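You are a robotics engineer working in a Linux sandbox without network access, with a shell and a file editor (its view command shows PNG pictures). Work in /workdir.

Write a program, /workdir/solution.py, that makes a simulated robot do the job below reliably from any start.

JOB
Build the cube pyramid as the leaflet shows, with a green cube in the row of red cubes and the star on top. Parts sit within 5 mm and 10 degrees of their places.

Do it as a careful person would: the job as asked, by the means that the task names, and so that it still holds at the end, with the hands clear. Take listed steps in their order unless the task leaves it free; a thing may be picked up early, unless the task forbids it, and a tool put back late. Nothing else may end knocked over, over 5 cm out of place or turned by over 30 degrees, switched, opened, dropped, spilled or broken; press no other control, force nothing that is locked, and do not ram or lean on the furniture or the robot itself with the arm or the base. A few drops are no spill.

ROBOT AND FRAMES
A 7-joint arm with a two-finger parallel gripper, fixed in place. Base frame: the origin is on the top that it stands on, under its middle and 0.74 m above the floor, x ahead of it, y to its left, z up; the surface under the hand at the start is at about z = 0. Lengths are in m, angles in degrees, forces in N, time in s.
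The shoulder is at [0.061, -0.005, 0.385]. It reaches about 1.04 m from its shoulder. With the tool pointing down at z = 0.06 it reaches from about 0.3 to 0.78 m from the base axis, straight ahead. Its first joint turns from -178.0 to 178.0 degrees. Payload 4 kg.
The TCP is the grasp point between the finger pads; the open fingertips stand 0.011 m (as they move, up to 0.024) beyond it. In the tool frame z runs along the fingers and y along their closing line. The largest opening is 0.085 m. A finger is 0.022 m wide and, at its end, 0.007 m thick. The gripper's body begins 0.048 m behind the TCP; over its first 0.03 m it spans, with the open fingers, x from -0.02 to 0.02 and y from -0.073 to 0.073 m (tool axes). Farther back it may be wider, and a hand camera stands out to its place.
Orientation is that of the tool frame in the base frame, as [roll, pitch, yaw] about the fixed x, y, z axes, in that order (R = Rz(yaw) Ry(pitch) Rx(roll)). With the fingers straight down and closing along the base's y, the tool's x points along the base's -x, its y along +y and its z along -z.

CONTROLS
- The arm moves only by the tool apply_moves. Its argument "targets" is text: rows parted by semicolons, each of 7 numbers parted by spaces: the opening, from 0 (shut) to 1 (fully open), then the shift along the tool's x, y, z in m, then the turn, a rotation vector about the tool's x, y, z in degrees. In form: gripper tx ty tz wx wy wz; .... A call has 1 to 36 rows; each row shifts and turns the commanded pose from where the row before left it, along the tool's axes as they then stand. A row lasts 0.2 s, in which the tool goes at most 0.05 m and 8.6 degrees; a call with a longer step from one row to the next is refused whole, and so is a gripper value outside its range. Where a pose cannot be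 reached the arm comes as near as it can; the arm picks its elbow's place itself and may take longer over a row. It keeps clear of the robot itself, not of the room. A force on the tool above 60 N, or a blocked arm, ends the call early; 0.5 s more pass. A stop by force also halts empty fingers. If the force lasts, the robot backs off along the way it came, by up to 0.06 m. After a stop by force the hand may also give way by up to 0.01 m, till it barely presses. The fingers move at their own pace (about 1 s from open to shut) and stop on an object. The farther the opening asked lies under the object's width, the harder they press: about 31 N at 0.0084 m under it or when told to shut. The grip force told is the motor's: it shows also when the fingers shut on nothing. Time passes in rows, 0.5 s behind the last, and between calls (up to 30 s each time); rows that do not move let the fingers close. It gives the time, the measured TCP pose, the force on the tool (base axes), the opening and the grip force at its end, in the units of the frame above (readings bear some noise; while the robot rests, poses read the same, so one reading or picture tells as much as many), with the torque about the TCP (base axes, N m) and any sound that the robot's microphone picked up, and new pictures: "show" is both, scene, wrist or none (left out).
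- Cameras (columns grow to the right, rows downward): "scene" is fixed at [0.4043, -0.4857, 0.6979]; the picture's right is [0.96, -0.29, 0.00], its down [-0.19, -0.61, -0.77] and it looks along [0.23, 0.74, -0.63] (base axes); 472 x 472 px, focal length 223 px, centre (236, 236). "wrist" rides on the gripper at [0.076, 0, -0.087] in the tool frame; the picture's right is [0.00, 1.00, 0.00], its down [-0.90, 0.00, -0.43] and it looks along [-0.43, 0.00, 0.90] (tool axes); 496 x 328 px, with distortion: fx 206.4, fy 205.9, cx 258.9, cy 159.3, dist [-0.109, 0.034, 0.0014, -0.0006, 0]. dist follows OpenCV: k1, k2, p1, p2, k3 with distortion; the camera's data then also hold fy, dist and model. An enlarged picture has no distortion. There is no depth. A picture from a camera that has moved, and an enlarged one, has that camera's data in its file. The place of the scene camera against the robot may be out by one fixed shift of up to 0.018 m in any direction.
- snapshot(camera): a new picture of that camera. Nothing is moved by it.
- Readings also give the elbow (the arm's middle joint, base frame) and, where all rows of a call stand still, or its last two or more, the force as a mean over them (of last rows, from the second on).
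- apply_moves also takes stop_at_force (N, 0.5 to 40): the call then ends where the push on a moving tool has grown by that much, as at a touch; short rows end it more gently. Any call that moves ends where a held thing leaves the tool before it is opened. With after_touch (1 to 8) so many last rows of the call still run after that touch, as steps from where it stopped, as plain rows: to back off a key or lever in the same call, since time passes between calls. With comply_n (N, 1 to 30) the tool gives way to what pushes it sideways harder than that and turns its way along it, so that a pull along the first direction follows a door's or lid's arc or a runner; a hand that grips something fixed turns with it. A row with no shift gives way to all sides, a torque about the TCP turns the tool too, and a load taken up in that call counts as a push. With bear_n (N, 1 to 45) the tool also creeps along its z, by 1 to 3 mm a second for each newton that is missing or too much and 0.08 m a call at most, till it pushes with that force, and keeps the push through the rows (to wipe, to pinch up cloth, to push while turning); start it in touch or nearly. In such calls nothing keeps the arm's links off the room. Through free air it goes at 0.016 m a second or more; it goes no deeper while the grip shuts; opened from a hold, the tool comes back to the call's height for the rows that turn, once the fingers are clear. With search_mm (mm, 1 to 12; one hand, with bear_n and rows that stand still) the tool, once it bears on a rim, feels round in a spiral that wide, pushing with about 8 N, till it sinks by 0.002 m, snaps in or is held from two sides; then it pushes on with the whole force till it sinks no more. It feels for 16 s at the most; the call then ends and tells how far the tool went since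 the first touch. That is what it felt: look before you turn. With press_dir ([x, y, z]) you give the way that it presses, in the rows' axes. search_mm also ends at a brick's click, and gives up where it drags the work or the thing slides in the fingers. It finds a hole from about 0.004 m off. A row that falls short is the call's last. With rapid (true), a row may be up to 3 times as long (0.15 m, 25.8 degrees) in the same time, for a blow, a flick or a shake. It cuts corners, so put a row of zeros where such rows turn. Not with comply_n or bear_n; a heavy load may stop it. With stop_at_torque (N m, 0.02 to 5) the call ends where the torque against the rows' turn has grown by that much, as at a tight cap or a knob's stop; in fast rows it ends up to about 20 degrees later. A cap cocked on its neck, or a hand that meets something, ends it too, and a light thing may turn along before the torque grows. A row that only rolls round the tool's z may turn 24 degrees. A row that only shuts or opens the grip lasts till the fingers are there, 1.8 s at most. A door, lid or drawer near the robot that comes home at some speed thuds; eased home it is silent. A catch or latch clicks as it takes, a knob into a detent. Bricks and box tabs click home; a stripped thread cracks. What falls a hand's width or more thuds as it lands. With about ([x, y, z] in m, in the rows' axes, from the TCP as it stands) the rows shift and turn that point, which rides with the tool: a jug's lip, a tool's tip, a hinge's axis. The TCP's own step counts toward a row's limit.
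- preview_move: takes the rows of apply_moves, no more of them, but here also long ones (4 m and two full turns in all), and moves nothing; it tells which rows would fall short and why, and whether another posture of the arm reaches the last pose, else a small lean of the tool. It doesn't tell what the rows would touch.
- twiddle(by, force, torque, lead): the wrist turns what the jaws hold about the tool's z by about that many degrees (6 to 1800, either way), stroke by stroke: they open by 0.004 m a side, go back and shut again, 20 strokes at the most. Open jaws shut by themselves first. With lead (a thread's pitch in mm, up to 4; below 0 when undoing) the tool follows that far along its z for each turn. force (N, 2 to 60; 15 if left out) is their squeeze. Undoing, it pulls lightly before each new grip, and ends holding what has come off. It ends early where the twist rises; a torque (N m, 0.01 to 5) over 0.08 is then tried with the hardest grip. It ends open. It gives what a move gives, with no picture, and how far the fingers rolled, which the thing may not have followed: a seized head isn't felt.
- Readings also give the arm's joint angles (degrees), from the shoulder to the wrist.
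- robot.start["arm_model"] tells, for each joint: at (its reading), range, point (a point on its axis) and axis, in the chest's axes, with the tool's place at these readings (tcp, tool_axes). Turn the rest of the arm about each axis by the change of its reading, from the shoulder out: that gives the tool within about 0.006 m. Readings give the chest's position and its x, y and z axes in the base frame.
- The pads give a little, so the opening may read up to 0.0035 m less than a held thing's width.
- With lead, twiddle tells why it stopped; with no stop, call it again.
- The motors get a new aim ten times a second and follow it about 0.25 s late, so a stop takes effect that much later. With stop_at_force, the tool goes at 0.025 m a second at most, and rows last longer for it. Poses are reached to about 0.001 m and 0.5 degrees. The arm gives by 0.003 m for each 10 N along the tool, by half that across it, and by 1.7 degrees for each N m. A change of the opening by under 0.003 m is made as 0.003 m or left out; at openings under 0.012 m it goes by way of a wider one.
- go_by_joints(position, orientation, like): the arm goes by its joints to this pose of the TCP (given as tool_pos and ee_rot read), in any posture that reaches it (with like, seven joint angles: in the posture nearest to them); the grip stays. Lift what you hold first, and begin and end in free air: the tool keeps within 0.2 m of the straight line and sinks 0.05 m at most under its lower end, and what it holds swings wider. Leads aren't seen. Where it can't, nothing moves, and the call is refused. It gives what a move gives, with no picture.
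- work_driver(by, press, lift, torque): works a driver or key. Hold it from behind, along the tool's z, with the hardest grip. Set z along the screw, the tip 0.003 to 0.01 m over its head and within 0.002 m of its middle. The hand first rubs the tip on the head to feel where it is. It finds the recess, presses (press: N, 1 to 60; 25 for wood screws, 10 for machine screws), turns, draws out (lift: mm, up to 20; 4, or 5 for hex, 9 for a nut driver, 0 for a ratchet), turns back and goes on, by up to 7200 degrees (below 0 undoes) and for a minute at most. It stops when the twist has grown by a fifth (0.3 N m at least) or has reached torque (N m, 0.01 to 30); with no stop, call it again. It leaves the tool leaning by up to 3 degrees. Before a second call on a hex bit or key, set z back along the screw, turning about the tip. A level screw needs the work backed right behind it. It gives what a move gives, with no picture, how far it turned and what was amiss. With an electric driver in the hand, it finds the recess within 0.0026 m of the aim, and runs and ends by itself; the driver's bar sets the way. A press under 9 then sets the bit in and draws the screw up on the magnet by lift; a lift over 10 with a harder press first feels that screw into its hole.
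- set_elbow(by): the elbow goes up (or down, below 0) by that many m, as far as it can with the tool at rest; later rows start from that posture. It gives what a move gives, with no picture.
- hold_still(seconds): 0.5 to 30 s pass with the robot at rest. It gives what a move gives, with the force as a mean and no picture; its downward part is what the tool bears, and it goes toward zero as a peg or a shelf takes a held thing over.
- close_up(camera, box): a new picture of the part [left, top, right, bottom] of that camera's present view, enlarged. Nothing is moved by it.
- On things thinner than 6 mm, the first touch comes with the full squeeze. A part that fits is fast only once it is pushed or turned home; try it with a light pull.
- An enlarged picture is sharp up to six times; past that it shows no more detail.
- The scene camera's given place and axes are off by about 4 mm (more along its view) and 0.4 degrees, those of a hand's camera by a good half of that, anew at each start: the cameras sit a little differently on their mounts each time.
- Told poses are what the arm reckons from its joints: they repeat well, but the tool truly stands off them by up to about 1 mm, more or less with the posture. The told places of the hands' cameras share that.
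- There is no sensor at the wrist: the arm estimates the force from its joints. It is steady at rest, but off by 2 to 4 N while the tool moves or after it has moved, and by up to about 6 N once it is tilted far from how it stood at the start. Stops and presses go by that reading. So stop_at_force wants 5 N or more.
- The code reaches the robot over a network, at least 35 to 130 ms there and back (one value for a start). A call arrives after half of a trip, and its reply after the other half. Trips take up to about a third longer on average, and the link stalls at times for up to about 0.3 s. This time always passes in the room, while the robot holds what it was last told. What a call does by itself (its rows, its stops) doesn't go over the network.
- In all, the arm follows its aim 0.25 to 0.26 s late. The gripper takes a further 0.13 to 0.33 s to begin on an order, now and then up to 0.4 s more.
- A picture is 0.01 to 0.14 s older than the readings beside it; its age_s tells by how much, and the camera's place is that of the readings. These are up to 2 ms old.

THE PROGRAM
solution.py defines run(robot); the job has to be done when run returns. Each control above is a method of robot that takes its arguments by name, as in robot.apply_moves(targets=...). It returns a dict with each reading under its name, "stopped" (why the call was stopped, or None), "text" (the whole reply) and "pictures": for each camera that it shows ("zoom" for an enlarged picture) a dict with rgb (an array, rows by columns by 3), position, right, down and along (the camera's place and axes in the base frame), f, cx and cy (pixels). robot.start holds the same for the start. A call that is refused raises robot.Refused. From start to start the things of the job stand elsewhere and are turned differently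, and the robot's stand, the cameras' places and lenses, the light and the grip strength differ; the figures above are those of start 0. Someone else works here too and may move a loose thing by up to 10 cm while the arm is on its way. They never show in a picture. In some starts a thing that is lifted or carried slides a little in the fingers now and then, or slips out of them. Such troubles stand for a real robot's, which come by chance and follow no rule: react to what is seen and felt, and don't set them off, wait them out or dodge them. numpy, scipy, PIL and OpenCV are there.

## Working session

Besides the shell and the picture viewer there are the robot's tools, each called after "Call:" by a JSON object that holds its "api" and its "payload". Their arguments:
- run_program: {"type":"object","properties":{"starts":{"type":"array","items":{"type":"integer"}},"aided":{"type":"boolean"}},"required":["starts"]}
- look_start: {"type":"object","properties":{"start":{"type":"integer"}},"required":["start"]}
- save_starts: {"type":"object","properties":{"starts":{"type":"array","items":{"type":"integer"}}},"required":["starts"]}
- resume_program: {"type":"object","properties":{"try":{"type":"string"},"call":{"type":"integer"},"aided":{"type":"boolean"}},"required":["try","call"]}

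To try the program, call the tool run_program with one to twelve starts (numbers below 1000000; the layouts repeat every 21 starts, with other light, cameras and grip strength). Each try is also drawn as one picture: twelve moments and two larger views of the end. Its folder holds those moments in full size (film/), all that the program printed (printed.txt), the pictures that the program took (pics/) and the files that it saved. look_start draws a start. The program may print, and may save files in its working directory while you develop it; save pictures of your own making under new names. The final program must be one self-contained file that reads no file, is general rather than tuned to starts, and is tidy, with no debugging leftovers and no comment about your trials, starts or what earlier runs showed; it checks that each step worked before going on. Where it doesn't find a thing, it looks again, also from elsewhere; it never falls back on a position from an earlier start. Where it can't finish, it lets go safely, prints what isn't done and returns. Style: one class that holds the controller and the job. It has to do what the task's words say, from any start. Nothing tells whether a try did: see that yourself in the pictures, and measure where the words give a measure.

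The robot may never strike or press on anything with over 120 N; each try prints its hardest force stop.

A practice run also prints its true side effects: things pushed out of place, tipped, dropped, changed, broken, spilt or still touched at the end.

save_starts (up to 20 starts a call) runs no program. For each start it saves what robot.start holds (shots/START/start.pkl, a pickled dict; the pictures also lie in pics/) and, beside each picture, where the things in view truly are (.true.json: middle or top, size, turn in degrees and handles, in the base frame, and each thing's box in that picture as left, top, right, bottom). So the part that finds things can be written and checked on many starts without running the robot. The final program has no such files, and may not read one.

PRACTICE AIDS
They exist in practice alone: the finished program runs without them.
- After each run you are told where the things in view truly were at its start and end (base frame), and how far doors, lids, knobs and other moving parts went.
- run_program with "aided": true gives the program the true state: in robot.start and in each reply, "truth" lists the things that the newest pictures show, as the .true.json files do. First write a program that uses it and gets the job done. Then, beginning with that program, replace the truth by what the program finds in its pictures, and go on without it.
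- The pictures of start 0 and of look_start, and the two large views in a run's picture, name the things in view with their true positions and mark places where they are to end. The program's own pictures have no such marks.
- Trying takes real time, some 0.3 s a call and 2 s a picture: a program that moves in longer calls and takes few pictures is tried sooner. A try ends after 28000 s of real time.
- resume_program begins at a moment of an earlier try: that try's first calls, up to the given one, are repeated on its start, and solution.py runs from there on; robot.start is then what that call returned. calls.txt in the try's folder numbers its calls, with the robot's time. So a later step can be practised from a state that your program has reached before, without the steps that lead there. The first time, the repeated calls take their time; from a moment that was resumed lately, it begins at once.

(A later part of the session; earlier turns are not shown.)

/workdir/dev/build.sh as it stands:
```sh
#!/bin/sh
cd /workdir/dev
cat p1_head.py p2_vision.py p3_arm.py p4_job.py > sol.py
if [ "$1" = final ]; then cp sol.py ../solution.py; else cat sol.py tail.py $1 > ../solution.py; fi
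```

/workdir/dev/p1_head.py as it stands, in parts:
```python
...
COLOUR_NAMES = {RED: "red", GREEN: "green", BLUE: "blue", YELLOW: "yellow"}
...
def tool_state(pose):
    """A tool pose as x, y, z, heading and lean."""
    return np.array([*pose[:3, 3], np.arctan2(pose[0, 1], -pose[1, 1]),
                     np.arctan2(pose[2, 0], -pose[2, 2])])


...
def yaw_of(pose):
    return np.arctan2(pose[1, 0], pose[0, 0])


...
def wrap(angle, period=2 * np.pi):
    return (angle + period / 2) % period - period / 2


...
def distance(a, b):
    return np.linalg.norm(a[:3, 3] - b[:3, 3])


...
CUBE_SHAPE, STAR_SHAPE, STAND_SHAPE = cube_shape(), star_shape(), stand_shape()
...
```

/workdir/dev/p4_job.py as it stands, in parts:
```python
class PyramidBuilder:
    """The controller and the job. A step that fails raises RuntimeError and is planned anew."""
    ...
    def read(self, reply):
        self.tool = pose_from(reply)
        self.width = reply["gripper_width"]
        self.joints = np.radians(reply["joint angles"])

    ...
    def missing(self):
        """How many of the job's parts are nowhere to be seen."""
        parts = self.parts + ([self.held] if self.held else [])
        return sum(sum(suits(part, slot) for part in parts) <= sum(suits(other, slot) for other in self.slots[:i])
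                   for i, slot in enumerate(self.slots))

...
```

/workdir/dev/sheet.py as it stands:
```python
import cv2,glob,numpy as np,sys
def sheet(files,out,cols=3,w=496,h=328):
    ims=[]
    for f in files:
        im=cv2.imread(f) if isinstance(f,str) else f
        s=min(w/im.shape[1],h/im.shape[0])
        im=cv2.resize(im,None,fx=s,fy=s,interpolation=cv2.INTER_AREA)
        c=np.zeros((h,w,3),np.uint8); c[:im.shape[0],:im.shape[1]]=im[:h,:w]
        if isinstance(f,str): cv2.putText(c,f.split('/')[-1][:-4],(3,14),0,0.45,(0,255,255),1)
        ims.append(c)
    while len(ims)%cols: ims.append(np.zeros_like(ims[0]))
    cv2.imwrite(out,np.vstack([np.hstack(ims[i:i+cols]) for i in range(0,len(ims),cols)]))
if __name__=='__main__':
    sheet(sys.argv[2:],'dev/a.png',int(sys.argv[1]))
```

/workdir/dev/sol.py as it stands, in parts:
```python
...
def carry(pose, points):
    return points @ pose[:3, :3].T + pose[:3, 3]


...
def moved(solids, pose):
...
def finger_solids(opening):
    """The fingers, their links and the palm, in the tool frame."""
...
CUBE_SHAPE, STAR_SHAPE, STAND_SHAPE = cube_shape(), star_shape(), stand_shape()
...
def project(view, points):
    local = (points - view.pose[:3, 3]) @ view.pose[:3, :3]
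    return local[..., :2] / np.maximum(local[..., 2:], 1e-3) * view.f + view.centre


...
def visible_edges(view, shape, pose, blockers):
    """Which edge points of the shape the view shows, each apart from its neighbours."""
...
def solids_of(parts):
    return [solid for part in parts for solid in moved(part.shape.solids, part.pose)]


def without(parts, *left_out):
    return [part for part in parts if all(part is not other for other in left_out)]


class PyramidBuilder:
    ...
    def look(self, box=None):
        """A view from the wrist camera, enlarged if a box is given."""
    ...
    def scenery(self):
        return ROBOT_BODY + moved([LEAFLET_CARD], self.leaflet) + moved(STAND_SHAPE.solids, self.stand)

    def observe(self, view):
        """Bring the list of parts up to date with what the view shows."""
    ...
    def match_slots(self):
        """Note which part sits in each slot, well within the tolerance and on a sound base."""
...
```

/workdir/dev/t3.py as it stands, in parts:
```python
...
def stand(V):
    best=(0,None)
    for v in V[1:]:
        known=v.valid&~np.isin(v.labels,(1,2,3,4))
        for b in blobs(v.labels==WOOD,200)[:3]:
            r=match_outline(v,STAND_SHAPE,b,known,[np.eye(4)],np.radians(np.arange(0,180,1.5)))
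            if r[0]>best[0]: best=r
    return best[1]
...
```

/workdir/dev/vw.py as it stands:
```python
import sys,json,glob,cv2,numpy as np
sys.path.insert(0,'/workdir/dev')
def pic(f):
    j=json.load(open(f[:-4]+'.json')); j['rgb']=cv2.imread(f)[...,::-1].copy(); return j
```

```bash
cd /workdir/dev; cat > tail.py <<'E'


# ---- development logging
import pickle as _pickle, time as _time
_LOG = open("log.txt", "w", buffering=1)
_S = Record(calls=0, time=0.0, states=[])
def _log(*a): print(f"[{_S.calls} {_S.time:.0f}s]", *a, file=_LOG)
def _mm(v): return (np.asarray(v) * 1e3).round(1).tolist()
def _dg(v): return np.degrees(v).round(1).tolist()
def _ps(p): return f"{_mm(p[:3,3])} yaw {_dg(yaw_of(p))} tilt {_dg(np.arccos(min(1,p[2,2])))}"
def _pn(p): return f"{COLOUR_NAMES[p.colour]}{'*' if p.shape is STAR_SHAPE else ''}@{_ps(p.pose)}"
class _Proxy:
    def __init__(s, r): s.r = r; s.start = r.start; s.Refused = r.Refused
    def __getattr__(s, name):
        def call(**k):
            _S.calls += 1
            out = getattr(s.r, name)(**k)
            _S.time = out.get("time", _S.time); _S.last = out
            if name == "preview_move" and "would fall short" in out: _log("PREVIEW", out["would fall short"][:200])
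            if name == "set_elbow": _log("set_elbow", out["joint angles"])
            if out.get("stopped"): _log("STOPPED", out["stopped"][:150], out.get("contact_force"))
            if out.get("sound"): _log("SOUND", out["sound"])
            return out
        return call
def _wrap(name, before=None, after=None):
    old = getattr(PyramidBuilder, name)
    def new(self, *a, **k):
        token = before(self, *a, **k) if before else None
        try: out = old(self, *a, **k)
        except RuntimeError as e:
            if not getattr(e, "logged", 0): _log("TROUBLE in", name, e); e.logged = 1
            raise
        if after: after(self, out, token, *a, **k)
        return out
    setattr(PyramidBuilder, name, new)
def _plain(p): return dict(colour=p.colour, star=p.shape is STAR_SHAPE, pose=p.pose, span=p.span, grip=getattr(p, "grip", None), hold=next((i for i, h in enumerate(p.shape.holds) if h is getattr(p, "hold", None)), 0))
def _snap(self, *a):
    _S.states.append(dict(call=_S.calls + 1, mount=self.mount, stand=self.stand, leaflet=self.leaflet, tool=self.tool, width=self.width, parts=[_plain(p) for p in self.parts], held=self.held and _plain(self.held)))
    _pickle.dump(_S.states, open("states.pkl", "wb"))
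_wrap("look", _snap)
_wrap("follow", None, lambda s, o, t, poses, **k: _log(" move", len(poses), "F" if k else "", _mm(s.tool[:3, 3]), _dg(tool_state(s.tool)[3:]), "err", _mm(s.tool[:3, 3] - poses[-1][:3, 3]), "j", np.degrees(s.joints).round().astype(int).tolist(), "w", round(s.width * 1e3, 1), "f", _S.last.get("contact_force")))
_wrap("travel")
_wrap("calibrate", None, lambda s, o, t, views: _log("mount", _mm(s.mount[:3, 3]), np.degrees(cv2.Rodrigues(s.mount[:3, :3].copy())[0].ravel()).round(2), "stand", _ps(s.stand), "leaflet", _ps(s.leaflet)))
def _obs(s, o, old, view):
    for p, pose in old:
        if not any(p is q for q in s.parts): _log("  GONE", _pn(p))
        elif distance(p.pose, pose) > 0.004: _log("  MOVED", _pn(p), _mm(distance(p.pose, pose)))
    new = [p for p in s.parts if not any(p is q for q, _ in old)]
    if len(new) > 8: _log("  NEW", len(new))
    else:
        for p in new: _log("  NEW", _pn(p))
_wrap("observe", lambda s, v: [(p, p.pose) for p in s.parts], _obs)
_best_fit = best_fit
def best_fit(*a):
    _S.fit = _best_fit(*a); return _S.fit
def _gr(s, o, old, view):
    d = s.held.grip[:3, 3]
    _log("  grip", _mm(d), "change", _mm(d - old[:3, 3]), np.degrees(cv2.Rodrigues(s.held.grip[:3, :3] @ old[:3, :3].T)[0].ravel()).round(1), "share", round(_S.fit.share, 2), _S.fit.count)
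_wrap("measure_grip", lambda s, v: s.held.grip, _gr)
_wrap("pick", lambda s, p, slot: _log("PICK", _pn(p), "for", slot and slot.name))
_wrap("place", lambda s, slot, seat: _log("PLACE", slot.name))
_wrap("set_down", lambda s: _log("SET DOWN"))
_wrap("choose")
_wrap("search", lambda s: _log("SEARCH missing", s.missing()))
_wrap("sighted_seat", None, lambda s, o, t, view, slot, seat: _log("  seat shift", _mm((o[:3, 3] - (s.stand @ slot.pose)[:3, 3]) @ s.stand[:3, :3]), _dg(wrap(yaw_of(o) - yaw_of(s.stand), np.pi))))
def _lg(s, o, p, *a):
    q = np.linalg.inv(s.stand) @ p.pose
    _log("  RELEASED", "seen" if any(p is x for x in s.parts) else "NOT SEEN", _mm(q[:3, 3]), _dg(wrap(yaw_of(q), np.pi / 2)), "tilt", _dg(np.arccos(min(1, q[2, 2]))), "span", round(p.span, 2), "filled", sum(bool(x.part) for x in s.slots))
_wrap("let_go", lambda s, *a: s.held, _lg)
def run(robot):
    b = PyramidBuilder(_Proxy(robot))
    t = _time.time()
    try: b.run()
    finally:
        _log("END real", round(_time.time() - t), "cpu", round(_time.process_time()))
        if b.stand is not None:
            _log("STAND", *b.stand[:2, 3], yaw_of(b.stand))
            for p in b.parts: _log(" final", _pn(p))
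E
./build.sh
```

```text
(no output)
```

Call:
{"api": "run_program", "payload": {"starts": [0]}}

```text
start 0: the program ran to its end; ended at 1227 s after 1037 calls; force stops 0; side effects: ct red is still touched; picture: runs/010_start0/film.png
truly, at the start (base frame, m): cube middle [0.431, 0.265, 0.018], turned 153.0 degrees; cube middle [0.388, 0.171, 0.018], turned -90.0 degrees; cube middle [0.767, -0.028, 0.018], turned -53.0 degrees; cube middle [0.466, 0.188, 0.018], turned 99.0 degrees; cube middle [0.593, -0.088, 0.018], turned -75.0 degrees; cube middle [0.426, -0.076, 0.018], turned -164.0 degrees; cube middle [0.56, 0.249, 0.018], turned 165.0 degrees; cube middle [0.578, 0.132, 0.018], turned -49.0 degrees; cube middle [0.8, 0.041, 0.018], turned 131.0 degrees; cube middle [0.667, 0.162, 0.018], turned -3.0 degrees; cube middle [0.282, 0.165, 0.018], turned 38.0 degrees; cube middle [0.154, 0.159, 0.018], turned 152.0 degrees; cube middle [0.577, 0.017, 0.018], turned -164.0 degrees; cube middle [0.415, 0.036, 0.018], turned 55.0 degrees; cube middle [0.243, 0.235, 0.018], turned 5.0 degrees; star topper middle [0.776, 0.138, 0.032], turned -159.0 degrees
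truly, at the end (base frame, m): cube middle [0.498, 0.099, 0.054], turned 90.0 degrees; cube middle [0.534, 0.1, 0.054], turned -180.0 degrees; cube middle [0.767, -0.028, 0.018], turned -53.0 degrees; cube middle [0.385, 0.1, 0.054], turned 90.0 degrees; cube middle [0.384, 0.041, 0.107], turned -90.0 degrees; cube middle [0.482, -0.099, 0.018], turned 167.0 degrees; cube middle [0.432, -0.023, 0.018], turned 177.0 degrees; cube middle [0.686, -0.075, 0.018], turned -97.0 degrees; cube middle [0.8, 0.041, 0.018], turned 131.0 degrees; cube middle [0.667, 0.162, 0.018], turned -3.0 degrees; cube middle [0.282, 0.165, 0.018], turned 38.0 degrees; cube middle [0.686, 0.05, 0.018], turned -86.0 degrees; cube middle [0.422, 0.101, 0.054], turned -180.0 degrees; cube middle [0.46, 0.1, 0.054], turned 0.0 degrees; cube middle [0.243, 0.235, 0.018], turned 5.0 degrees; star topper middle [0.776, 0.138, 0.032], turned -159.0 degrees
Setback: the part jammed above its seat.
Setback: the part jammed above its seat.
Setback: the part jammed above its seat.
Setback: the part jammed above its seat.
Setback: the part jammed above its seat.
Setback: the part jammed above its seat.
Setback: the part jammed above its seat.
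Setback: the part jammed above its seat.
Setback: the place of the red cube 1 of row 1 is not free.
['green cube 1 of row 2', 'yellow cube 2 of row 2', 'green cube 3 of row 2', 'green cube 4 of row 2', 'green cube 1 of row 3', 'green cube 2 of row 3', 'blue cube 3 of row 3', 'red cube 1 of row 4', 'green cube 2 of row 4', 'green cube 1 of row 5', 'star']
```

```bash
cd /workdir; cut -c1-200 runs/010_start0/log.txt | head -150
```

```text
[3 2s]  move 3  [404.4, 197.7, 331.0] [179.7, -0.2] err [0.1, -0.1, 1.0] j [6, 19, -31, 101, 11, 62, 139] w 85.3 f [-0.4, 0.7, 1.5]
[4 4s] set_elbow [24.9, 16.6, -6.0, 101.7, 1.8, 61.5, 148.1]
[6 6s]  move 10  [458.7, 100.4, 420.4] [119.2, 8.7] err [-0.1, -0.2, 0.4] j [15, 16, 9, 86, -11, 82, 115] w 85.3 f [0.2, 1.1, 0.5]
[9 11s]  move 16  [459.1, 101.2, 419.9] [14.0, 8.5] err [0.3, 0.6, -0.1] j [30, 8, 19, 96, -3, 68, 3] w 85.3 f [-0.1, 1.5, 0.9]
[12 15s]  move 16  [459.2, 100.2, 420.0] [-91.2, 8.4] err [0.4, -0.4, 0.0] j [45, 18, 35, 86, -2, 81, -102] w 85.3 f [-0.5, 2.8, 0.8]
[14 17s] set_elbow [45.2, 17.7, 35.2, 86.1, -2.0, 81.3, -101.8]
[16 20s]  move 9  [462.3, 158.4, 160.5] [-91.0, 17.2] err [0.8, 0.4, 0.2] j [52, 44, 31, 101, -8, 48, -112] w 85.3 f [0.2, 2.5, 1.5]
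[18 22s] set_elbow [38.1, 41.3, 10.0, 100.3, 10.8, 48.2, -129.0]
[20 26s]  move 16  [454.3, 99.3, 173.5] [13.9, -5.7] err [0.4, 0.5, 0.2] j [-7, 40, -32, 106, 26, 48, -24] w 85.3 f [-1.1, 1.8, 0.8]
[22 27s] set_elbow [3.8, 36.5, -14.7, 106.2, 12.0, 44.6, -11.4]
[24 31s]  move 16  [488.9, 50.2, 160.8] [119.0, 17.4] err [0.2, -0.0, 0.5] j [-35, 55, -54, 98, 32, 54, 91] w 85.3 f [0.3, 1.8, -0.5]
[25 31s] mount [0.2, 0.3, -0.2] [-0.09  0.04 -0.06] stand [459.9, 100.5, 0.0] yaw -0.4 tilt 0.0 leaflet [474.9, 324.7, 0.0] yaw 1.5 tilt 0.0
[25 31s]   NEW 14
[25 31s]   NEW green@[763.8, -30.6, 18.0] yaw 55.3 tilt 0.0
[25 31s]   NEW green@[800.7, 39.9, 18.0] yaw 40.4 tilt 0.0
[25 31s] SEARCH missing 0
[25 31s] PICK blue@[155.2, 162.3, 18.0] yaw 63.8 tilt 0.0 for None
[26 36s] set_elbow [-14.6, 42.9, -17.0, 99.4, -4.4, 47.9, 123.2]
[28 41s]  move 22  [180.8, 150.9, 112.5] [-26.3, -30.0] err [0.1, 1.2, 0.5] j [32, 44, 20, 140, -58, 39, 18] w 56.3 f [-0.7, 2.4, -0.3]
[30 43s]  move 1  [179.8, 146.7, 112.6] [-28.2, -30.0] err [0.5, 1.1, 0.6] j [30, 44, 20, 141, -60, 39, 20] w 56.3 f [-1.3, 3.3, -0.4]
[31 47s]  move 17 F [159.8, 157.0, 34.0] [-28.0, -30.1] err [-1.0, 1.6, 0.0] j [27, 60, 10, 141, -89, 30, 46] w 56.3 f [-0.6, 2.6, 1.7]
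[32 48s]  move 1  [160.5, 156.8, 34.1] [-28.0, -30.0] err [-0.3, 1.4, 0.1] j [27, 60, 10, 141, -89, 30, 46] w 36.0 f [-0.6, 2.5, 1.7]
[33 50s]  move 4  [179.4, 146.8, 111.9] [-28.1, -29.9] err [0.1, 1.2, -0.1] j [30, 44, 18, 141, -60, 38, 19] w 36.0 f [0.7, 1.3, -0.4]
[33 50s] SET DOWN
[35 54s]  move 18  [682.7, 77.9, 110.9] [94.4, -30.1] err [0.4, 0.4, -1.1] j [29, 68, 20, 55, 11, 67, 70] w 36.0 f [-0.3, 1.2, 1.7]
[36 54s]   grip [2.4, -1.1, 15.1] change [0.9, -1.1, -2.5] [-0.2  0.2 -0.1] share 0.93 42
[36 54s]   MOVED green@[768.4, -29.7, 18.0] yaw 37.3 tilt 0.0 4.7
[37 54s]   grip [2.5, -1.4, 15.0] change [0.1, -0.3, -0.0] [-0.2  0.1  0.2] share 0.89 47
[38 56s]  move 1  [684.8, 76.0, 110.2] [93.8, -30.5] err [0.5, 0.2, -0.0] j [28, 69, 20, 54, 11, 68, 70] w 36.0 f [0.4, 0.5, 0.9]
[39 60s]  move 17 F [685.8, 56.1, 34.2] [93.9, -30.4] err [0.2, 1.4, 2.7] j [27, 75, 21, 55, 10, 60, 68] w 36.0 f [-1.7, 4.0, 7.3]
[40 61s]  move 1  [685.9, 56.0, 34.2] [93.9, -30.4] err [0.3, 1.3, 2.7] j [27, 75, 21, 55, 10, 60, 68] w 49.6 f [-0.7, 3.6, 2.0]
[41 63s]  move 4  [683.5, 76.7, 109.5] [94.1, -30.4] err [-0.8, 0.9, -0.0] j [29, 69, 20, 54, 11, 68, 70] w 49.6 f [2.1, 2.7, 1.2]
[42 63s]   RELEASED seen [225.9, -49.5, 18.0] 4.4 tilt 0.0 span 0.19 filled 0
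[42 63s] PICK red@[467.8, 189.5, 18.0] yaw 8.5 tilt 0.0 for red cube 1 of row 1
[44 67s]  move 14  [467.2, 191.0, 110.9] [8.3, 0.1] err [-0.6, 1.5, -0.1] j [41, 45, 23, 106, -29, 34, 9] w 55.7 f [0.3, 2.3, 0.6]
[46 68s]  move 1  [466.2, 190.2, 110.6] [8.4, 0.0] err [-0.0, 1.8, -0.4] j [41, 45, 23, 107, -29, 34, 9] w 55.7 f [0.6, 2.6, 0.9]
[47 72s]  move 16 F [465.6, 189.4, 31.6] [8.7, 0.0] err [-0.6, 1.0, -1.4] j [36, 54, 17, 107, -35, 24, 15] w 55.7 f [-1.2, 2.0, 1.3]
[48 74s]  move 1  [465.3, 189.2, 32.3] [8.7, 0.0] err [-0.9, 0.8, -0.7] j [36, 54, 17, 107, -35, 24, 15] w 36.0 f [-1.7, 1.8, 1.7]
[49 75s]  move 4  [466.3, 189.6, 110.7] [8.7, 0.0] err [0.1, 1.2, -0.3] j [40, 45, 23, 107, -29, 34, 10] w 36.0 f [-0.7, 2.8, 0.7]
[49 75s] PLACE red cube 1 of row 1
[51 77s]  move 5  [384.3, 162.6, 119.6] [-0.2, -0.1] err [-1.0, 1.6, -0.4] j [43, 38, 23, 123, -33, 25, 6] w 36.0 f [1.4, 2.6, -0.2]
[52 77s]   grip [-0.2, 0.2, 13.2] change [-0.2, 0.2, -1.8] [-0.1  2.3  0.1] share 0.89 40
[53 78s]  move 3  [386.9, 102.7, 117.7] [-0.4, -2.3] err [-0.7, 1.5, -0.5] j [33, 38, 22, 125, -33, 26, 15] w 36.0 f [-0.9, 2.8, 0.3]
[54 78s]   grip [0.1, -0.3, 13.2] change [0.3, -0.5, -0.0] [-0.1 -0.  -0.1] share 0.98 44
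[54 78s]   seat shift [-0.0, -1.6, 0.8] 0.0
[55 80s]  move 1  [387.5, 99.6, 118.8] [-0.4, -2.3] err [-0.5, 2.1, -0.7] j [32, 38, 22, 125, -33, 26, 16] w 36.0 f [-0.5, 2.6, 0.5]
[56 82s]  move 9 F [388.0, 98.7, 75.5] [-0.4, -2.2] err [-0.0, 1.2, -1.1] j [26, 44, 15, 125, -37, 18, 20] w 36.0 f [1.3, 3.7, 0.6]
[57 82s]   grip [0.3, -0.5, 12.8] change [0.2, -0.2, -0.4] [-0.   0.5 -0.2] share 0.98 44
[57 82s]   seat shift [0.0, -2.4, 0.5] 0.0
[58 83s]  move 1  [386.9, 98.6, 75.5] [-0.8, -2.7] err [-0.4, 1.7, -0.9] j [26, 44, 15, 125, -37, 18, 20] w 36.0 f [1.4, 3.9, 0.8]
[59 84s]  move 1  [386.8, 98.6, 75.6] [-0.8, -2.6] err [-0.7, 2.1, -0.7] j [26, 44, 15, 125, -37, 18, 20] w 36.0 f [1.3, 4.0, 0.8]
[60 85s]  move 1  [387.1, 98.6, 75.7] [-0.6, -2.9] err [-0.7, 2.5, -0.4] j [27, 44, 15, 125, -37, 19, 20] w 36.0 f [0.1, 6.1, 0.2]
[61 86s]  move 1  [387.9, 98.6, 75.0] [-0.6, -2.8] err [0.0, 2.9, -0.8] j [27, 44, 15, 125, -37, 19, 20] w 36.0 f [0.2, 5.9, 1.4]
[62 86s]  move 1  [387.9, 98.5, 75.0] [-0.5, -2.8] err [0.5, 3.2, -1.0] j [26, 44, 15, 125, -37, 19, 20] w 36.0 f [1.1, 6.9, 0.1]
[63 87s]  move 1  [387.5, 98.5, 75.1] [-0.5, -2.7] err [0.5, 3.6, -1.1] j [26, 44, 15, 125, -37, 18, 20] w 36.0 f [2.4, 6.5, -0.2]
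[64 88s]  move 2 F [387.2, 98.7, 70.6] [-0.5, -2.7] err [0.2, 3.8, 0.1] j [26, 44, 14, 125, -38, 18, 20] w 36.0 f [0.3, 7.8, 2.9]
[65 89s]  move 1  [386.0, 98.6, 69.4] [-0.5, -2.5] err [1.0, 4.3, 0.2] j [26, 44, 14, 125, -38, 17, 20] w 36.0 f [2.6, 8.1, 2.6]
[66 90s]  move 1  [386.0, 98.6, 69.3] [-0.5, -2.5] err [1.5, 4.7, 0.2] j [26, 44, 13, 125, -38, 17, 21] w 36.0 f [2.7, 7.7, 1.6]
[67 91s]  move 1  [385.9, 98.5, 69.3] [-0.5, -2.5] err [2.0, 5.0, 0.2] j [25, 44, 13, 125, -38, 17, 21] w 36.0 f [3.3, 9.2, 1.3]
[68 92s]  move 1 F [385.8, 98.5, 69.1] [-0.5, -2.2] err [1.9, 5.0, 2.5] j [25, 44, 13, 126, -38, 16, 21] w 36.0 f [3.6, 8.8, 5.6]
[69 93s]  move 1  [385.8, 98.6, 69.1] [-0.5, -2.2] err [1.9, 5.1, 2.5] j [25, 44, 13, 126, -38, 16, 21] w 49.9 f [0.9, 3.1, 0.9]
[70 95s]  move 4  [385.5, 94.9, 144.2] [-0.6, -2.7] err [-0.3, 1.5, -0.4] j [34, 34, 25, 124, -29, 30, 13] w 49.9 f [0.7, 1.4, 0.7]
[71 95s]   MOVED green@[425.6, -79.3, 18.0] yaw 14.4 tilt 0.0 4.8
[71 95s]   RELEASED seen [-74.4, -1.7, 54.0] 0.6 tilt 0.0 span 0.19 filled 1
[71 95s] PICK red@[388.9, 171.2, 18.0] yaw 1.7 tilt 0.0 for red cube 2 of row 1
[73 99s]  move 14  [388.8, 173.4, 110.1] [91.5, -0.1] err [-0.1, 2.2, -0.9] j [28, 38, 1, 121, -1, 20, 65] w 56.0 f [-1.5, 2.0, 0.0]
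[75 100s]  move 1  [386.8, 172.1, 109.8] [88.0, -0.1] err [-0.9, 2.2, -1.2] j [29, 38, 1, 122, -2, 20, 63] w 56.0 f [0.5, 1.9, -0.5]
[76 104s]  move 16 F [387.2, 171.8, 30.9] [88.0, -0.1] err [-0.5, 1.9, -2.1] j [28, 51, 0, 121, -2, 8, 62] w 56.0 f [0.1, 1.5, 1.7]
[77 106s]  move 1  [386.9, 171.6, 31.4] [88.0, -0.1] err [-0.8, 1.7, -1.6] j [28, 50, 0, 121, -2, 8, 62] w 36.0 f [0.5, 1.3, 2.3]
[78 107s]  move 4  [386.6, 171.6, 109.5] [88.1, -0.1] err [-1.1, 1.7, -1.5] j [28, 38, 1, 122, -1, 20, 61] w 36.0 f [0.3, 1.4, -2.0]
[78 107s] SET DOWN
[80 112s]  move 20  [507.7, -48.1, 109.6] [-6.4, 0.1] err [-1.3, 1.7, -1.4] j [9, 45, 22, 106, -29, 34, 25] w 36.0 f [0.3, 1.9, 0.8]
[81 112s]   grip [-2.2, -0.2, 12.6] change [-2.2, -0.2, -2.4] [-0.3  2.5  0. ] share 0.87 39
[81 112s]   MOVED red@[592.4, -88.0, 23.7] yaw 15.1 tilt 6.3 5.7
[82 112s]   grip [-1.9, -0.1, 12.2] change [0.3, 0.0, -0.4] [-0.2 -0.2 -0.1] share 1.0 45
[83 113s]  move 1  [511.9, -49.5, 107.6] [-6.4, -2.5] err [-0.9, 1.2, -0.5] j [8, 47, 23, 103, -27, 39, 24] w 36.0 f [-0.3, 2.4, -0.4]
[84 117s] STOPPED stopped in row 16: the force on the tool changed by as much as was asked; the commanded pose now lies on the row's line, as far along as the tool got [1.1, 1.9, 5.2]
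[84 117s]  move 16 F [510.2, -48.8, 32.1] [-6.4, -2.5] err [-1.1, 1.5, 2.7] j [6, 55, 18, 103, -32, 30, 29] w 36.0 f [1.1, 1.9, 5.2]
[85 119s]  move 1  [510.2, -48.8, 32.0] [-6.4, -2.5] err [-1.1, 1.5, -0.1] j [6, 55, 18, 103, -32, 30, 29] w 49.9 f [1.4, 1.5, 4.0]
[86 120s]  move 4  [511.5, -49.2, 110.3] [-6.4, -2.3] err [-1.3, 1.5, 0.2] j [9, 46, 23, 103, -28, 39, 24] w 49.9 f [-0.4, 3.2, 0.7]
[87 120s]   MOVED red@[592.3, -88.8, 18.0] yaw 15.3 tilt 0.0 5.7
[87 120s]   RELEASED seen [49.5, -148.6, 18.0] -6.0 tilt 0.0 span 0.19 filled 0
[87 120s] PICK red@[385.6, 96.9, 54.0] yaw -0.1 tilt 0.0 for red cube 1 of row 1
[89 123s]  move 7  [385.3, 99.6, 146.9] [-0.5, 0.0] err [-0.3, 2.7, -0.1] j [35, 32, 24, 126, -28, 26, 11] w 56.0 f [-1.6, -0.6, 0.1]
[90 123s] PICK red@[577.5, 16.9, 18.0] yaw 15.8 tilt 0.0 for red cube 2 of row 1
[92 126s]  move 8  [576.8, 17.8, 110.7] [15.4, 0.1] err [-0.7, 0.9, -0.3] j [13, 50, 19, 92, -22, 42, 31] w 56.0 f [-1.9, 2.1, 0.6]
[94 127s]  move 1  [575.5, 18.2, 110.5] [15.4, 0.1] err [-1.1, 1.6, -0.5] j [13, 50, 19, 92, -22, 42, 31] w 56.0 f [-1.4, 2.3, 0.5]
[95 130s]  move 16 F [576.0, 17.9, 32.5] [15.4, 0.1] err [-0.6, 1.3, -0.5] j [12, 58, 16, 92, -25, 33, 34] w 56.0 f [-1.2, 0.6, 2.0]
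[96 133s]  move 1  [575.8, 17.9, 32.3] [15.8, 0.1] err [-0.8, 1.3, -0.7] j [12, 58, 16, 92, -25, 33, 34] w 36.0 f [-0.8, 1.1, 2.4]
[97 134s]  move 4  [575.8, 18.0, 111.1] [15.7, 0.1] err [-0.8, 1.4, 0.1] j [13, 49, 19, 92, -22, 42, 32] w 36.0 f [-0.6, 2.7, 0.0]
[97 134s] PLACE red cube 2 of row 1
[99 136s]  move 6  [421.4, 42.7, 120.0] [-0.5, -0.1] err [-0.6, 1.9, -0.0] j [21, 38, 20, 123, -30, 24, 23] w 36.0 f [-0.2, 1.3, 1.5]
[100 136s]   grip [-0.5, -0.0, 13.7] change [-0.5, -0.0, -1.3] [-0.1  2.3  0.1] share 0.96 43
[101 138s]  move 3  [425.1, 102.6, 118.4] [-0.5, -2.5] err [-0.6, 1.9, -0.3] j [30, 40, 22, 118, -30, 30, 13] w 36.0 f [-0.3, 0.6, 0.8]
[102 138s]   grip [-0.7, 0.3, 13.8] change [-0.2, 0.3, 0.1] [ 0.2 -0.1 -0. ] share 0.89 40
[102 138s]   seat shift [-0.0, -1.3, 0.9] 0.0
[103 139s]  move 1  [426.3, 99.1, 119.5] [-0.6, -2.5] err [-0.2, 1.2, -0.5] j [30, 40, 22, 118, -29, 31, 13] w 36.0 f [0.2, 2.0, 1.0]
[104 141s]  move 9 F [426.1, 99.5, 76.3] [-0.5, -2.1] err [-0.4, 1.6, -0.8] j [27, 45, 17, 118, -33, 23, 16] w 36.0 f [0.4, 0.8, 1.4]
[105 141s]   grip [-0.1, -0.3, 13.2] change [0.7, -0.6, -0.6] [ 0.   0.6 -0.2] share 1.0 45
[105 141s]   seat shift [-0.0, -1.9, 0.6] 0.0
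[106 142s]  move 1  [426.0, 98.5, 76.5] [-0.5, -2.4] err [0.2, 1.6, -0.0] j [26, 45, 17, 118, -33, 24, 16] w 36.0 f [1.4, 1.2, 2.6]
[107 143s]  move 1  [425.2, 98.9, 76.3] [-0.5, -2.5] err [-0.2, 2.0, 0.3] j [26, 45, 17, 118, -33, 24, 16] w 36.0 f [1.6, 1.1, 3.5]
[108 144s]  move 2 F [425.0, 99.1, 69.3] [-0.5, -2.7] err [-0.4, 2.2, -0.1] j [26, 46, 16, 118, -33, 23, 16] w 36.0 f [0.0, 2.6, 1.1]
[109 145s]  move 1  [423.8, 98.7, 69.6] [-0.4, -2.8] err [0.1, 2.3, -0.2] j [26, 46, 16, 118, -33, 23, 17] w 36.0 f [0.1, 4.4, 1.0]
[110 146s]  move 1 F [423.7, 98.7, 69.4] [-0.4, -2.6] err [-0.0, 2.3, 2.0] j [26, 46, 16, 118, -33, 22, 17] w 36.0 f [-1.3, 4.6, 7.7]
[111 147s]  move 1  [423.5, 98.6, 69.4] [-0.4, -2.6] err [-0.2, 2.2, 2.0] j [26, 46, 16, 118, -33, 22, 17] w 49.9 f [-0.2, 2.4, 0.5]
[112 149s]  move 4  [425.1, 98.3, 145.5] [-0.5, -2.6] err [-0.6, 1.9, 0.1] j [32, 36, 24, 117, -26, 35, 10] w 49.9 f [0.6, 1.9, 0.4]
[113 149s]   RELEASED seen [-37.4, -1.2, 54.0] 0.2 tilt 0.0 span 0.19 filled 2
[113 149s] PICK red@[508.6, -50.7, 18.0] yaw -6.8 tilt 0.0 for red cube 5 of row 1
[115 151s]  move 7  [507.5, -49.8, 110.4] [-6.9, -0.1] err [-1.1, 0.9, -0.6] j [9, 45, 23, 106, -28, 34, 25] w 56.0 f [-2.1, 1.7, -0.1]
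[117 152s]  move 1  [508.1, -47.4, 110.6] [-6.8, -0.1] err [-0.5, 1.1, -0.4] j [9, 45, 23, 106, -28, 34, 24] w 56.0 f [-2.0, 0.8, 0.2]
[118 156s]  move 16 F [507.9, -47.3, 31.7] [-6.9, -0.1] err [-0.7, 1.2, -1.3] j [5, 54, 16, 106, -32, 24, 28] w 56.0 f [-0.1, 2.0, 0.9]
[119 158s]  move 1  [507.7, -47.3, 31.8] [-6.5, -0.1] err [-0.9, 1.2, -1.2] j [5, 54, 16, 106, -32, 24, 28] w 36.0 f [-0.1, 2.1, 1.2]
[120 160s]  move 4  [506.9, -47.0, 109.8] [-6.5, -0.1] err [-1.7, 1.5, -1.2] j [9, 45, 23, 106, -28, 34, 25] w 36.0 f [-1.5, -0.6, -0.5]
[120 160s] PLACE red cube 5 of row 1
[122 162s]  move 5  [533.3, 42.0, 118.8] [-0.5, -0.1] err [-1.2, 1.9, -1.2] j [20, 46, 23, 101, -26, 39, 17] w 36.0 f [0.8, 0.7, 0.3]
[123 162s]   grip [0.1, 0.0, 12.7] change [0.1, 0.0, -2.3] [-0.1  2.4 -0.2] share 0.98 44
[124 163s]  move 3  [532.5, 101.4, 116.5] [-0.6, -2.2] err [-0.8, 1.3, -1.2] j [27, 48, 24, 97, -27, 43, 11] w 36.0 f [0.4, 1.7, 0.4]
[125 163s]   grip [0.0, -0.1, 12.6] change [-0.1, -0.2, -0.1] [ 0.2 -0.2  0.2] share 0.89 40
[125 163s]   seat shift [0.0, 0.0, 0.0] 0.0
[126 164s]  move 1  [533.4, 100.0, 117.5] [-0.7, -2.3] err [-0.7, 1.3, -1.3] j [27, 48, 25, 97, -27, 44, 10] w 36.0 f [0.0, 1.9, 0.0]
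[127 167s]  move 9 F [533.5, 100.2, 74.0] [-0.7, -2.3] err [-0.6, 1.5, -1.9] j [25, 53, 22, 97, -29, 39, 12] w 36.0 f [0.8, 1.9, 1.2]
[128 167s]   grip [2.1, -0.0, 10.7] change [2.0, 0.1, -1.8] [ 0.1  1.7 -0.1] share 0.94 44
[128 167s]   seat shift [1.1, -0.4, 0.4] -0.0
[129 168s]  move 1  [532.8, 99.1, 73.2] [-0.6, -3.9] err [-0.5, 0.9, -2.0] j [25, 53, 22, 95, -28, 41, 11] w 36.0 f [-0.6, 1.8, 1.8]
[130 169s]  move 1  [532.8, 99.3, 73.3] [-0.7, -3.9] err [-0.4, 0.7, -2.0] j [25, 53, 22, 95, -28, 41, 11] w 36.0 f [-0.5, 1.7, 1.8]
[131 170s]  move 2 F [533.0, 99.7, 68.8] [-0.7, -3.8] err [-0.2, 1.1, -0.5] j [25, 54, 22, 95, -29, 40, 11] w 36.0 f [-2.2, 1.2, 4.9]
[132 170s]  move 1  [534.0, 99.9, 69.0] [-0.6, -3.8] err [-0.8, 1.3, 1.2] j [25, 54, 22, 95, -29, 41, 11] w 36.0 f [-4.1, 2.0, 9.1]
[133 171s]  move 1  [535.1, 99.8, 68.6] [-0.7, -3.7] err [-0.2, 1.3, 2.0] j [25, 54, 22, 95, -29, 41, 11] w 36.0 f [-4.9, 1.8, 11.1]
[134 172s]  move 1  [535.1, 99.9, 68.5] [-0.7, -3.6] err [0.1, 1.4, 2.9] j [25, 54, 22, 95, -29, 40, 11] w 36.0 f [-5.5, 1.2, 12.6]
[135 173s]  move 1  [535.0, 99.9, 68.4] [-0.6, -3.5] err [0.3, 1.6, 3.6] j [25, 54, 22, 95, -29, 40, 12] w 36.0 f [-3.4, 1.8, 11.8]
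[136 174s]  move 1  [534.8, 99.9, 68.1] [-0.6, -3.5] err [0.4, 1.7, 4.1] j [25, 54, 22, 95, -29, 40, 12] w 36.0 f [-3.8, 1.8, 12.9]
[137 175s]  move 1 F [534.6, 99.9, 67.2] [-0.6, -3.4] err [0.2, 1.7, 6.5] j [25, 54, 22, 96, -29, 40, 12] w 36.0 f [-5.0, 1.0, 17.5]
[138 176s]  move 1  [534.3, 99.6, 67.2] [-0.7, -3.4] err [-0.1, 1.4, 6.5] j [25, 54, 22, 96, -29, 40, 12] w 49.9 f [-0.7, 1.0, 2.0]
[139 178s]  move 4  [536.1, 99.8, 137.3] [-0.7, -3.9] err [-0.9, 1.5, -1.4] j [26, 47, 25, 94, -24, 49, 8] w 49.9 f [1.4, 1.1, -0.4]
[140 178s]   RELEASED seen [74.3, -0.2, 54.0] 1.0 tilt 0.0 span 0.18 filled 3
[140 178s] PICK red@[431.8, 266.2, 18.0] yaw 61.3 tilt 0.0 for red cube 4 of row 1
[142 181s]  move 10  [431.2, 268.5, 108.9] [61.2, -0.1] err [-0.6, 2.3, -2.1] j [41, 44, 8, 104, -11, 32, 35] w 56.0 f [0.6, 0.3, 0.7]
[144 182s]  move 1  [430.8, 266.5, 108.8] [61.6, -0.1] err [0.5, 2.0, -2.2] j [41, 44, 8, 105, -11, 32, 36] w 56.0 f [0.9, 0.8, -0.4]
[145 186s]  move 16 F [429.7, 265.7, 30.6] [61.6, -0.2] err [-0.6, 1.2, -2.4] j [39, 54, 6, 105, -12, 22, 37] w 56.0 f [-0.7, 0.5, 1.5]
[146 187s]  move 1  [429.9, 266.2, 31.1] [61.6, -0.1] err [-0.4, 1.7, -1.9] j [39, 54, 6, 104, -12, 22, 36] w 36.0 f [-0.6, 0.7, 2.1]
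[147 189s]  move 4  [430.7, 266.4, 109.0] [61.6, 0.0] err [0.4, 1.9, -2.0] j [41, 44, 8, 105, -11, 32, 36] w 36.0 f [-1.6, 2.1, -0.4]
[147 189s] PLACE red cube 4 of row 1
[149 192s]  move 10  [498.0, 162.2, 118.0] [-0.6, 0.1] err [0.2, 1.9, -2.0] j [36, 46, 24, 103, -29, 38, 4] w 36.0 f [-0.3, 1.1, 0.9]
[150 192s]   grip [-0.8, 0.3, 11.4] change [-0.8, 0.3, -3.6] [ 0.  -0.8  0.1] share 0.98 44
[151 193s]  move 3  [495.3, 101.8, 114.8] [-0.7, 0.6] err [-0.6, 1.2, -1.6] j [28, 44, 22, 108, -28, 34, 12] w 36.0 f [-1.3, 2.3, -0.3]
[152 193s]   grip [-1.6, -0.2, 12.4] change [-0.8, -0.4, 1.0] [0.1 3.  0. ] share 0.96 43
[152 193s]   seat shift [-0.0, -1.1, 0.0] -0.0
[153 194s]  move 1  [498.5, 99.5, 116.5] [-0.3, -2.2] err [-0.9, 1.7, -2.5] j [27, 45, 23, 104, -27, 39, 12] w 36.0 f [-1.6, 1.6, 0.6]
[154 197s]  move 9 F [499.1, 99.8, 73.8] [-0.3, -2.2] err [-0.3, 2.0, -3.1] j [25, 50, 20, 104, -29, 33, 13] w 36.0 f [-1.0, 1.6, 1.7]
```

```bash
cd /workdir/dev; cat > rp.py <<'E'
from vw import *
from sol import *
import pickle,sys
from sheet import sheet
class R: pass
def unplain(d):
    if not d: return None
    sh=STAR_SHAPE if d['star'] else CUBE_SHAPE
    return Record(colour=d['colour'],shape=sh,pose=d['pose'],span=d['span'],grip=d['grip'],hold=sh.holds[d['hold']])
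_cache={}
def states(run):
    if run not in _cache: _cache[run]=pickle.load(open(glob.glob(f'/workdir/runs/{run}*/states.pkl')[0],'rb'))
    return _cache[run]
def load(run,call):
    """builder in the state before the look of that call; b.look(...) replays it"""
    st=next(s for s in states(run) if s['call']==call)
    f=glob.glob(f'/workdir/runs/{run}*/pics/{call:03d}_*.png')[0]
    r=R(); r.start=dict(tool_pos=[0,0,0],ee_rot=[0,0,0],gripper_width=.085); r.start['joint angles']=[0]*7
    P=pic(f); r.snapshot=r.close_up=lambda **k: dict(pictures=dict(wrist=P,zoom=P))
    b=PyramidBuilder(r); b.file=f; b.picture=P
    for k in ('mount','stand','leaflet','tool','width'): setattr(b,k,st[k])
    b.aim=b.tool; b.parts=[unplain(p) for p in st['parts']]; b.held=unplain(st['held'])
    if b.stand is not None: b.match_slots()
    return b
def show(view,items,k=2,raw=None):
    im=np.clip(view.image*190,0,255).astype(np.uint8)[...,::-1] if raw is None else raw[...,::-1]
    im=cv2.resize(im,None,fx=k,fy=k,interpolation=cv2.INTER_CUBIC)
    for pts,col in items:
        px=pts if pts.shape[1]==2 else project(view,pts)
        for q in (px+.5)*k-.5:
            if np.abs(q).max()<4000: cv2.circle(im,(int(round(q[0])),int(round(q[1]))),1,col,-1)
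    return im
def vis(view,shape,pose,blockers=[]): return carry(pose,shape.points[visible_edges(view,shape,pose,blockers)])
def overlay(run,call,k=2):
    b=load(run,call); v=b.look(); it=[]
    if b.leaflet is not None:
        b.observe(v)
        it=[(vis(v,STAND_SHAPE,b.stand,solids_of(b.parts)),(255,0,0))]+[(vis(v,p.shape,p.pose,b.scenery()+solids_of(without(b.parts,p))),(255,0,255)) for p in b.parts]
    if b.held:
        v.hand=moved(finger_solids(b.width),b.tool); it.append((vis(v,b.held.shape,b.tool@b.held.grip),(0,255,255)))
    im=show(v,it,k); cv2.putText(im,str(call),(3,16),0,.6,(0,0,0),2); return im
if __name__=='__main__':
    k=float(sys.argv[2]); ims=[overlay(sys.argv[1],int(c),k) for c in sys.argv[3:]]
    sheet(ims,'/workdir/dev/a.png',min(len(ims),int(1650/496/k)),int(496*k),int(330*k))
E
python3 rp.py 010 1.6 52 54 57 105
```

```text
Traceback (most recent call last):
  File "/workdir/dev/rp.py", line 43, in <module>
    k=float(sys.argv[2]); ims=[overlay(sys.argv[1],int(c),k) for c in sys.argv[3:]]
                               ~~~~~~~^^^^^^^^^^^^^^^^^^^^^^
  File "/workdir/dev/rp.py", line 35, in overlay
    b=load(run,call); v=b.look(); it=[]
  File "/workdir/dev/rp.py", line 17, in load
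    f=glob.glob(f'/workdir/runs/{run}*/pics/{call:03d}_*.png')[0]
      ~~~~~~~~~~~~~~~~~~~~~~~~~~~~~~~~~~~~~~~~~~~~~~~~~~~~~~~~^^^
IndexError: list index out of range
```

View /workdir/dev/a.png

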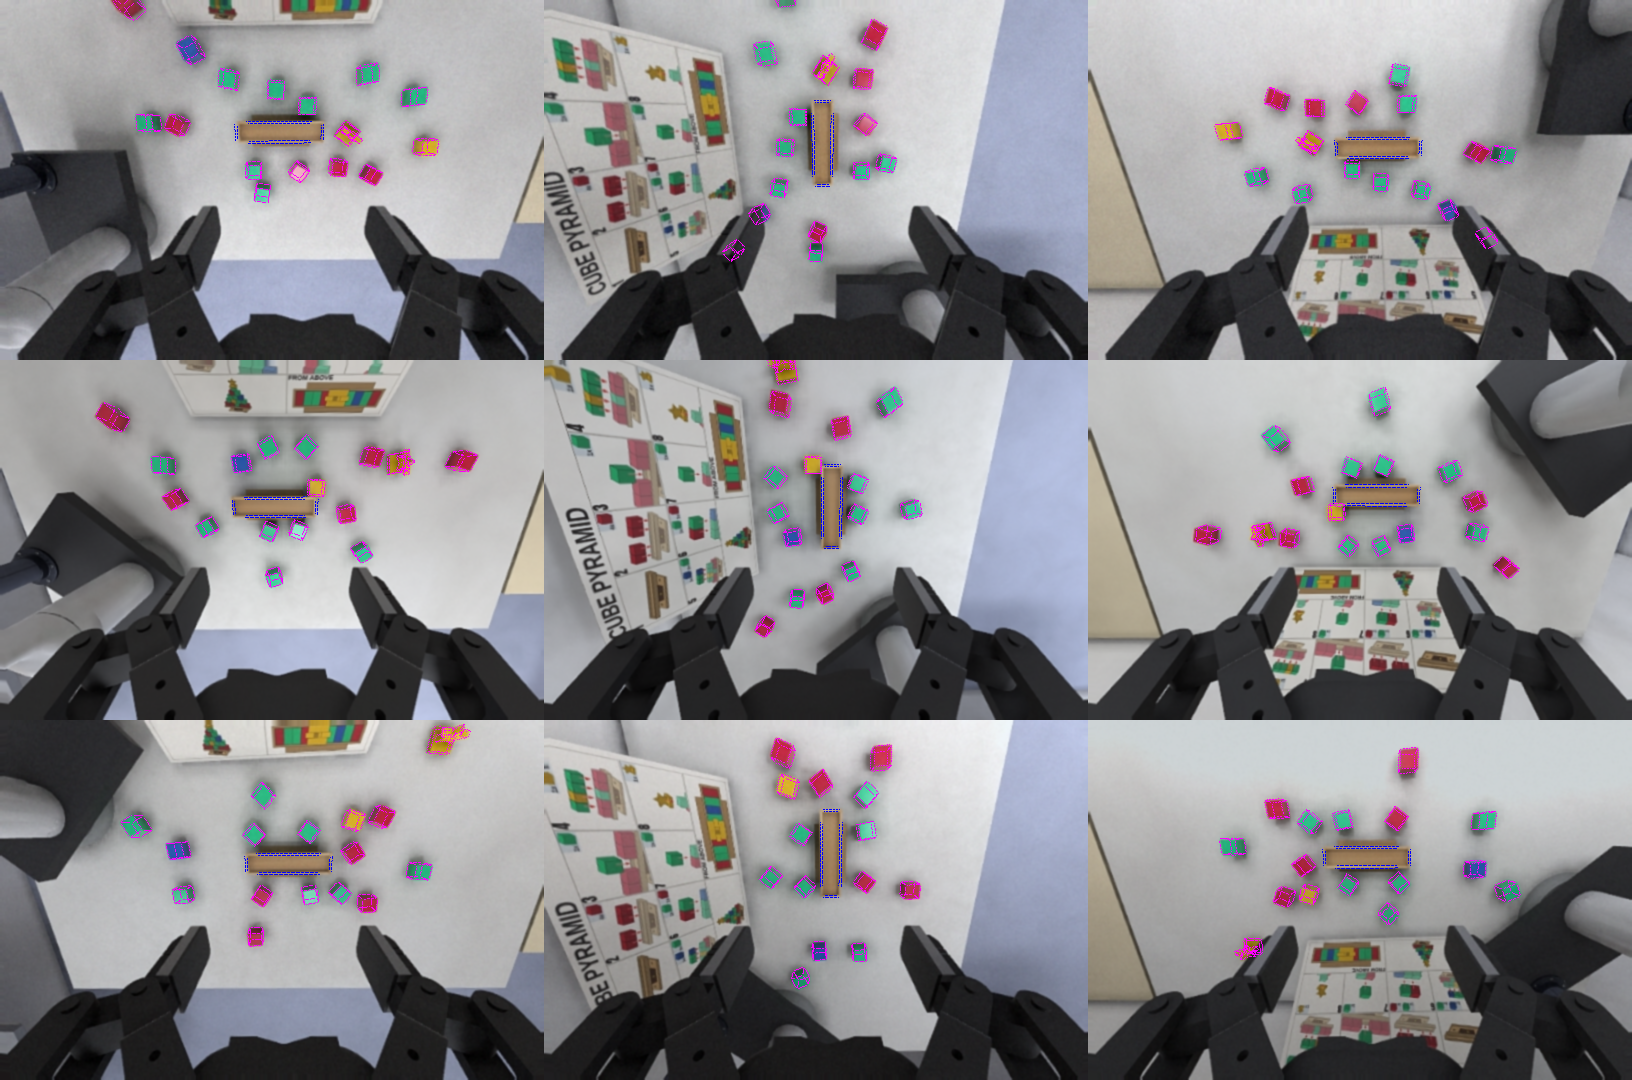

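```bash
cd /workdir; ls runs/010_start0/pics | grep png | head -20 | tr '\n' ' '; ls runs/010_start0/pics | wc -l; sed -n 1,12p runs/010_start0/calls.txt; python3 -c "
import pickle;print([s['call'] for s in pickle.load(open('runs/010_start0/states.pkl','rb'))][:20])"; du -sh runs/010_start0; df -h . | tail -1
```

```text
000_scene.png 000_wrist.png 001_scene.png 002_wrist.png 008_wrist.png 011_wrist.png 015_wrist.png 020_zoom.png 025_zoom.png 030_zoom.png 035_wrist.png 044_wrist.png 045_zoom.png 051_wrist.png 055_wrist.png 063_zoom.png 066_zoom.png 069_zoom.png 086_wrist.png 089_wrist.png 476
1 0.1 s snapshot
2 0.2 s snapshot
3 1.5 s apply_moves
4 3.8 s set_elbow
5 3.9 s preview_move
6 6.5 s apply_moves
7 6.7 s snapshot
8 6.9 s preview_move
9 10.7 s apply_moves
10 10.8 s snapshot
11 11.0 s preview_move
12 14.8 s apply_moves
[2, 7, 10, 13, 17, 21, 25, 29, 36, 37, 42, 45, 52, 54, 57, 71, 74, 81, 82, 87]
59M	runs/010_start0
/dev/vda        252G  1.6G   80G   2% /
```

```bash
cd /workdir/dev; python3 - <<'E'
s=open('rp.py').read()
s=s.replace("""    f=glob.glob(f'/workdir/runs/{run}*/pics/{call:03d}_*.png')[0]
""","""    fs=sorted((f for f in glob.glob(f'/workdir/runs/{run}*/pics/*.png') if 'scene' not in f),key=lambda f:int(f.split('/')[-1].split('_')[0]))
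    f=fs[len(fs)-len(states(run))+[s['call'] for s in states(run)].index(call)]
""")
open('rp.py','w').write(s)
E
python3 rp.py 010 1.6 52 54 57 105
```

```text
(no output)
```

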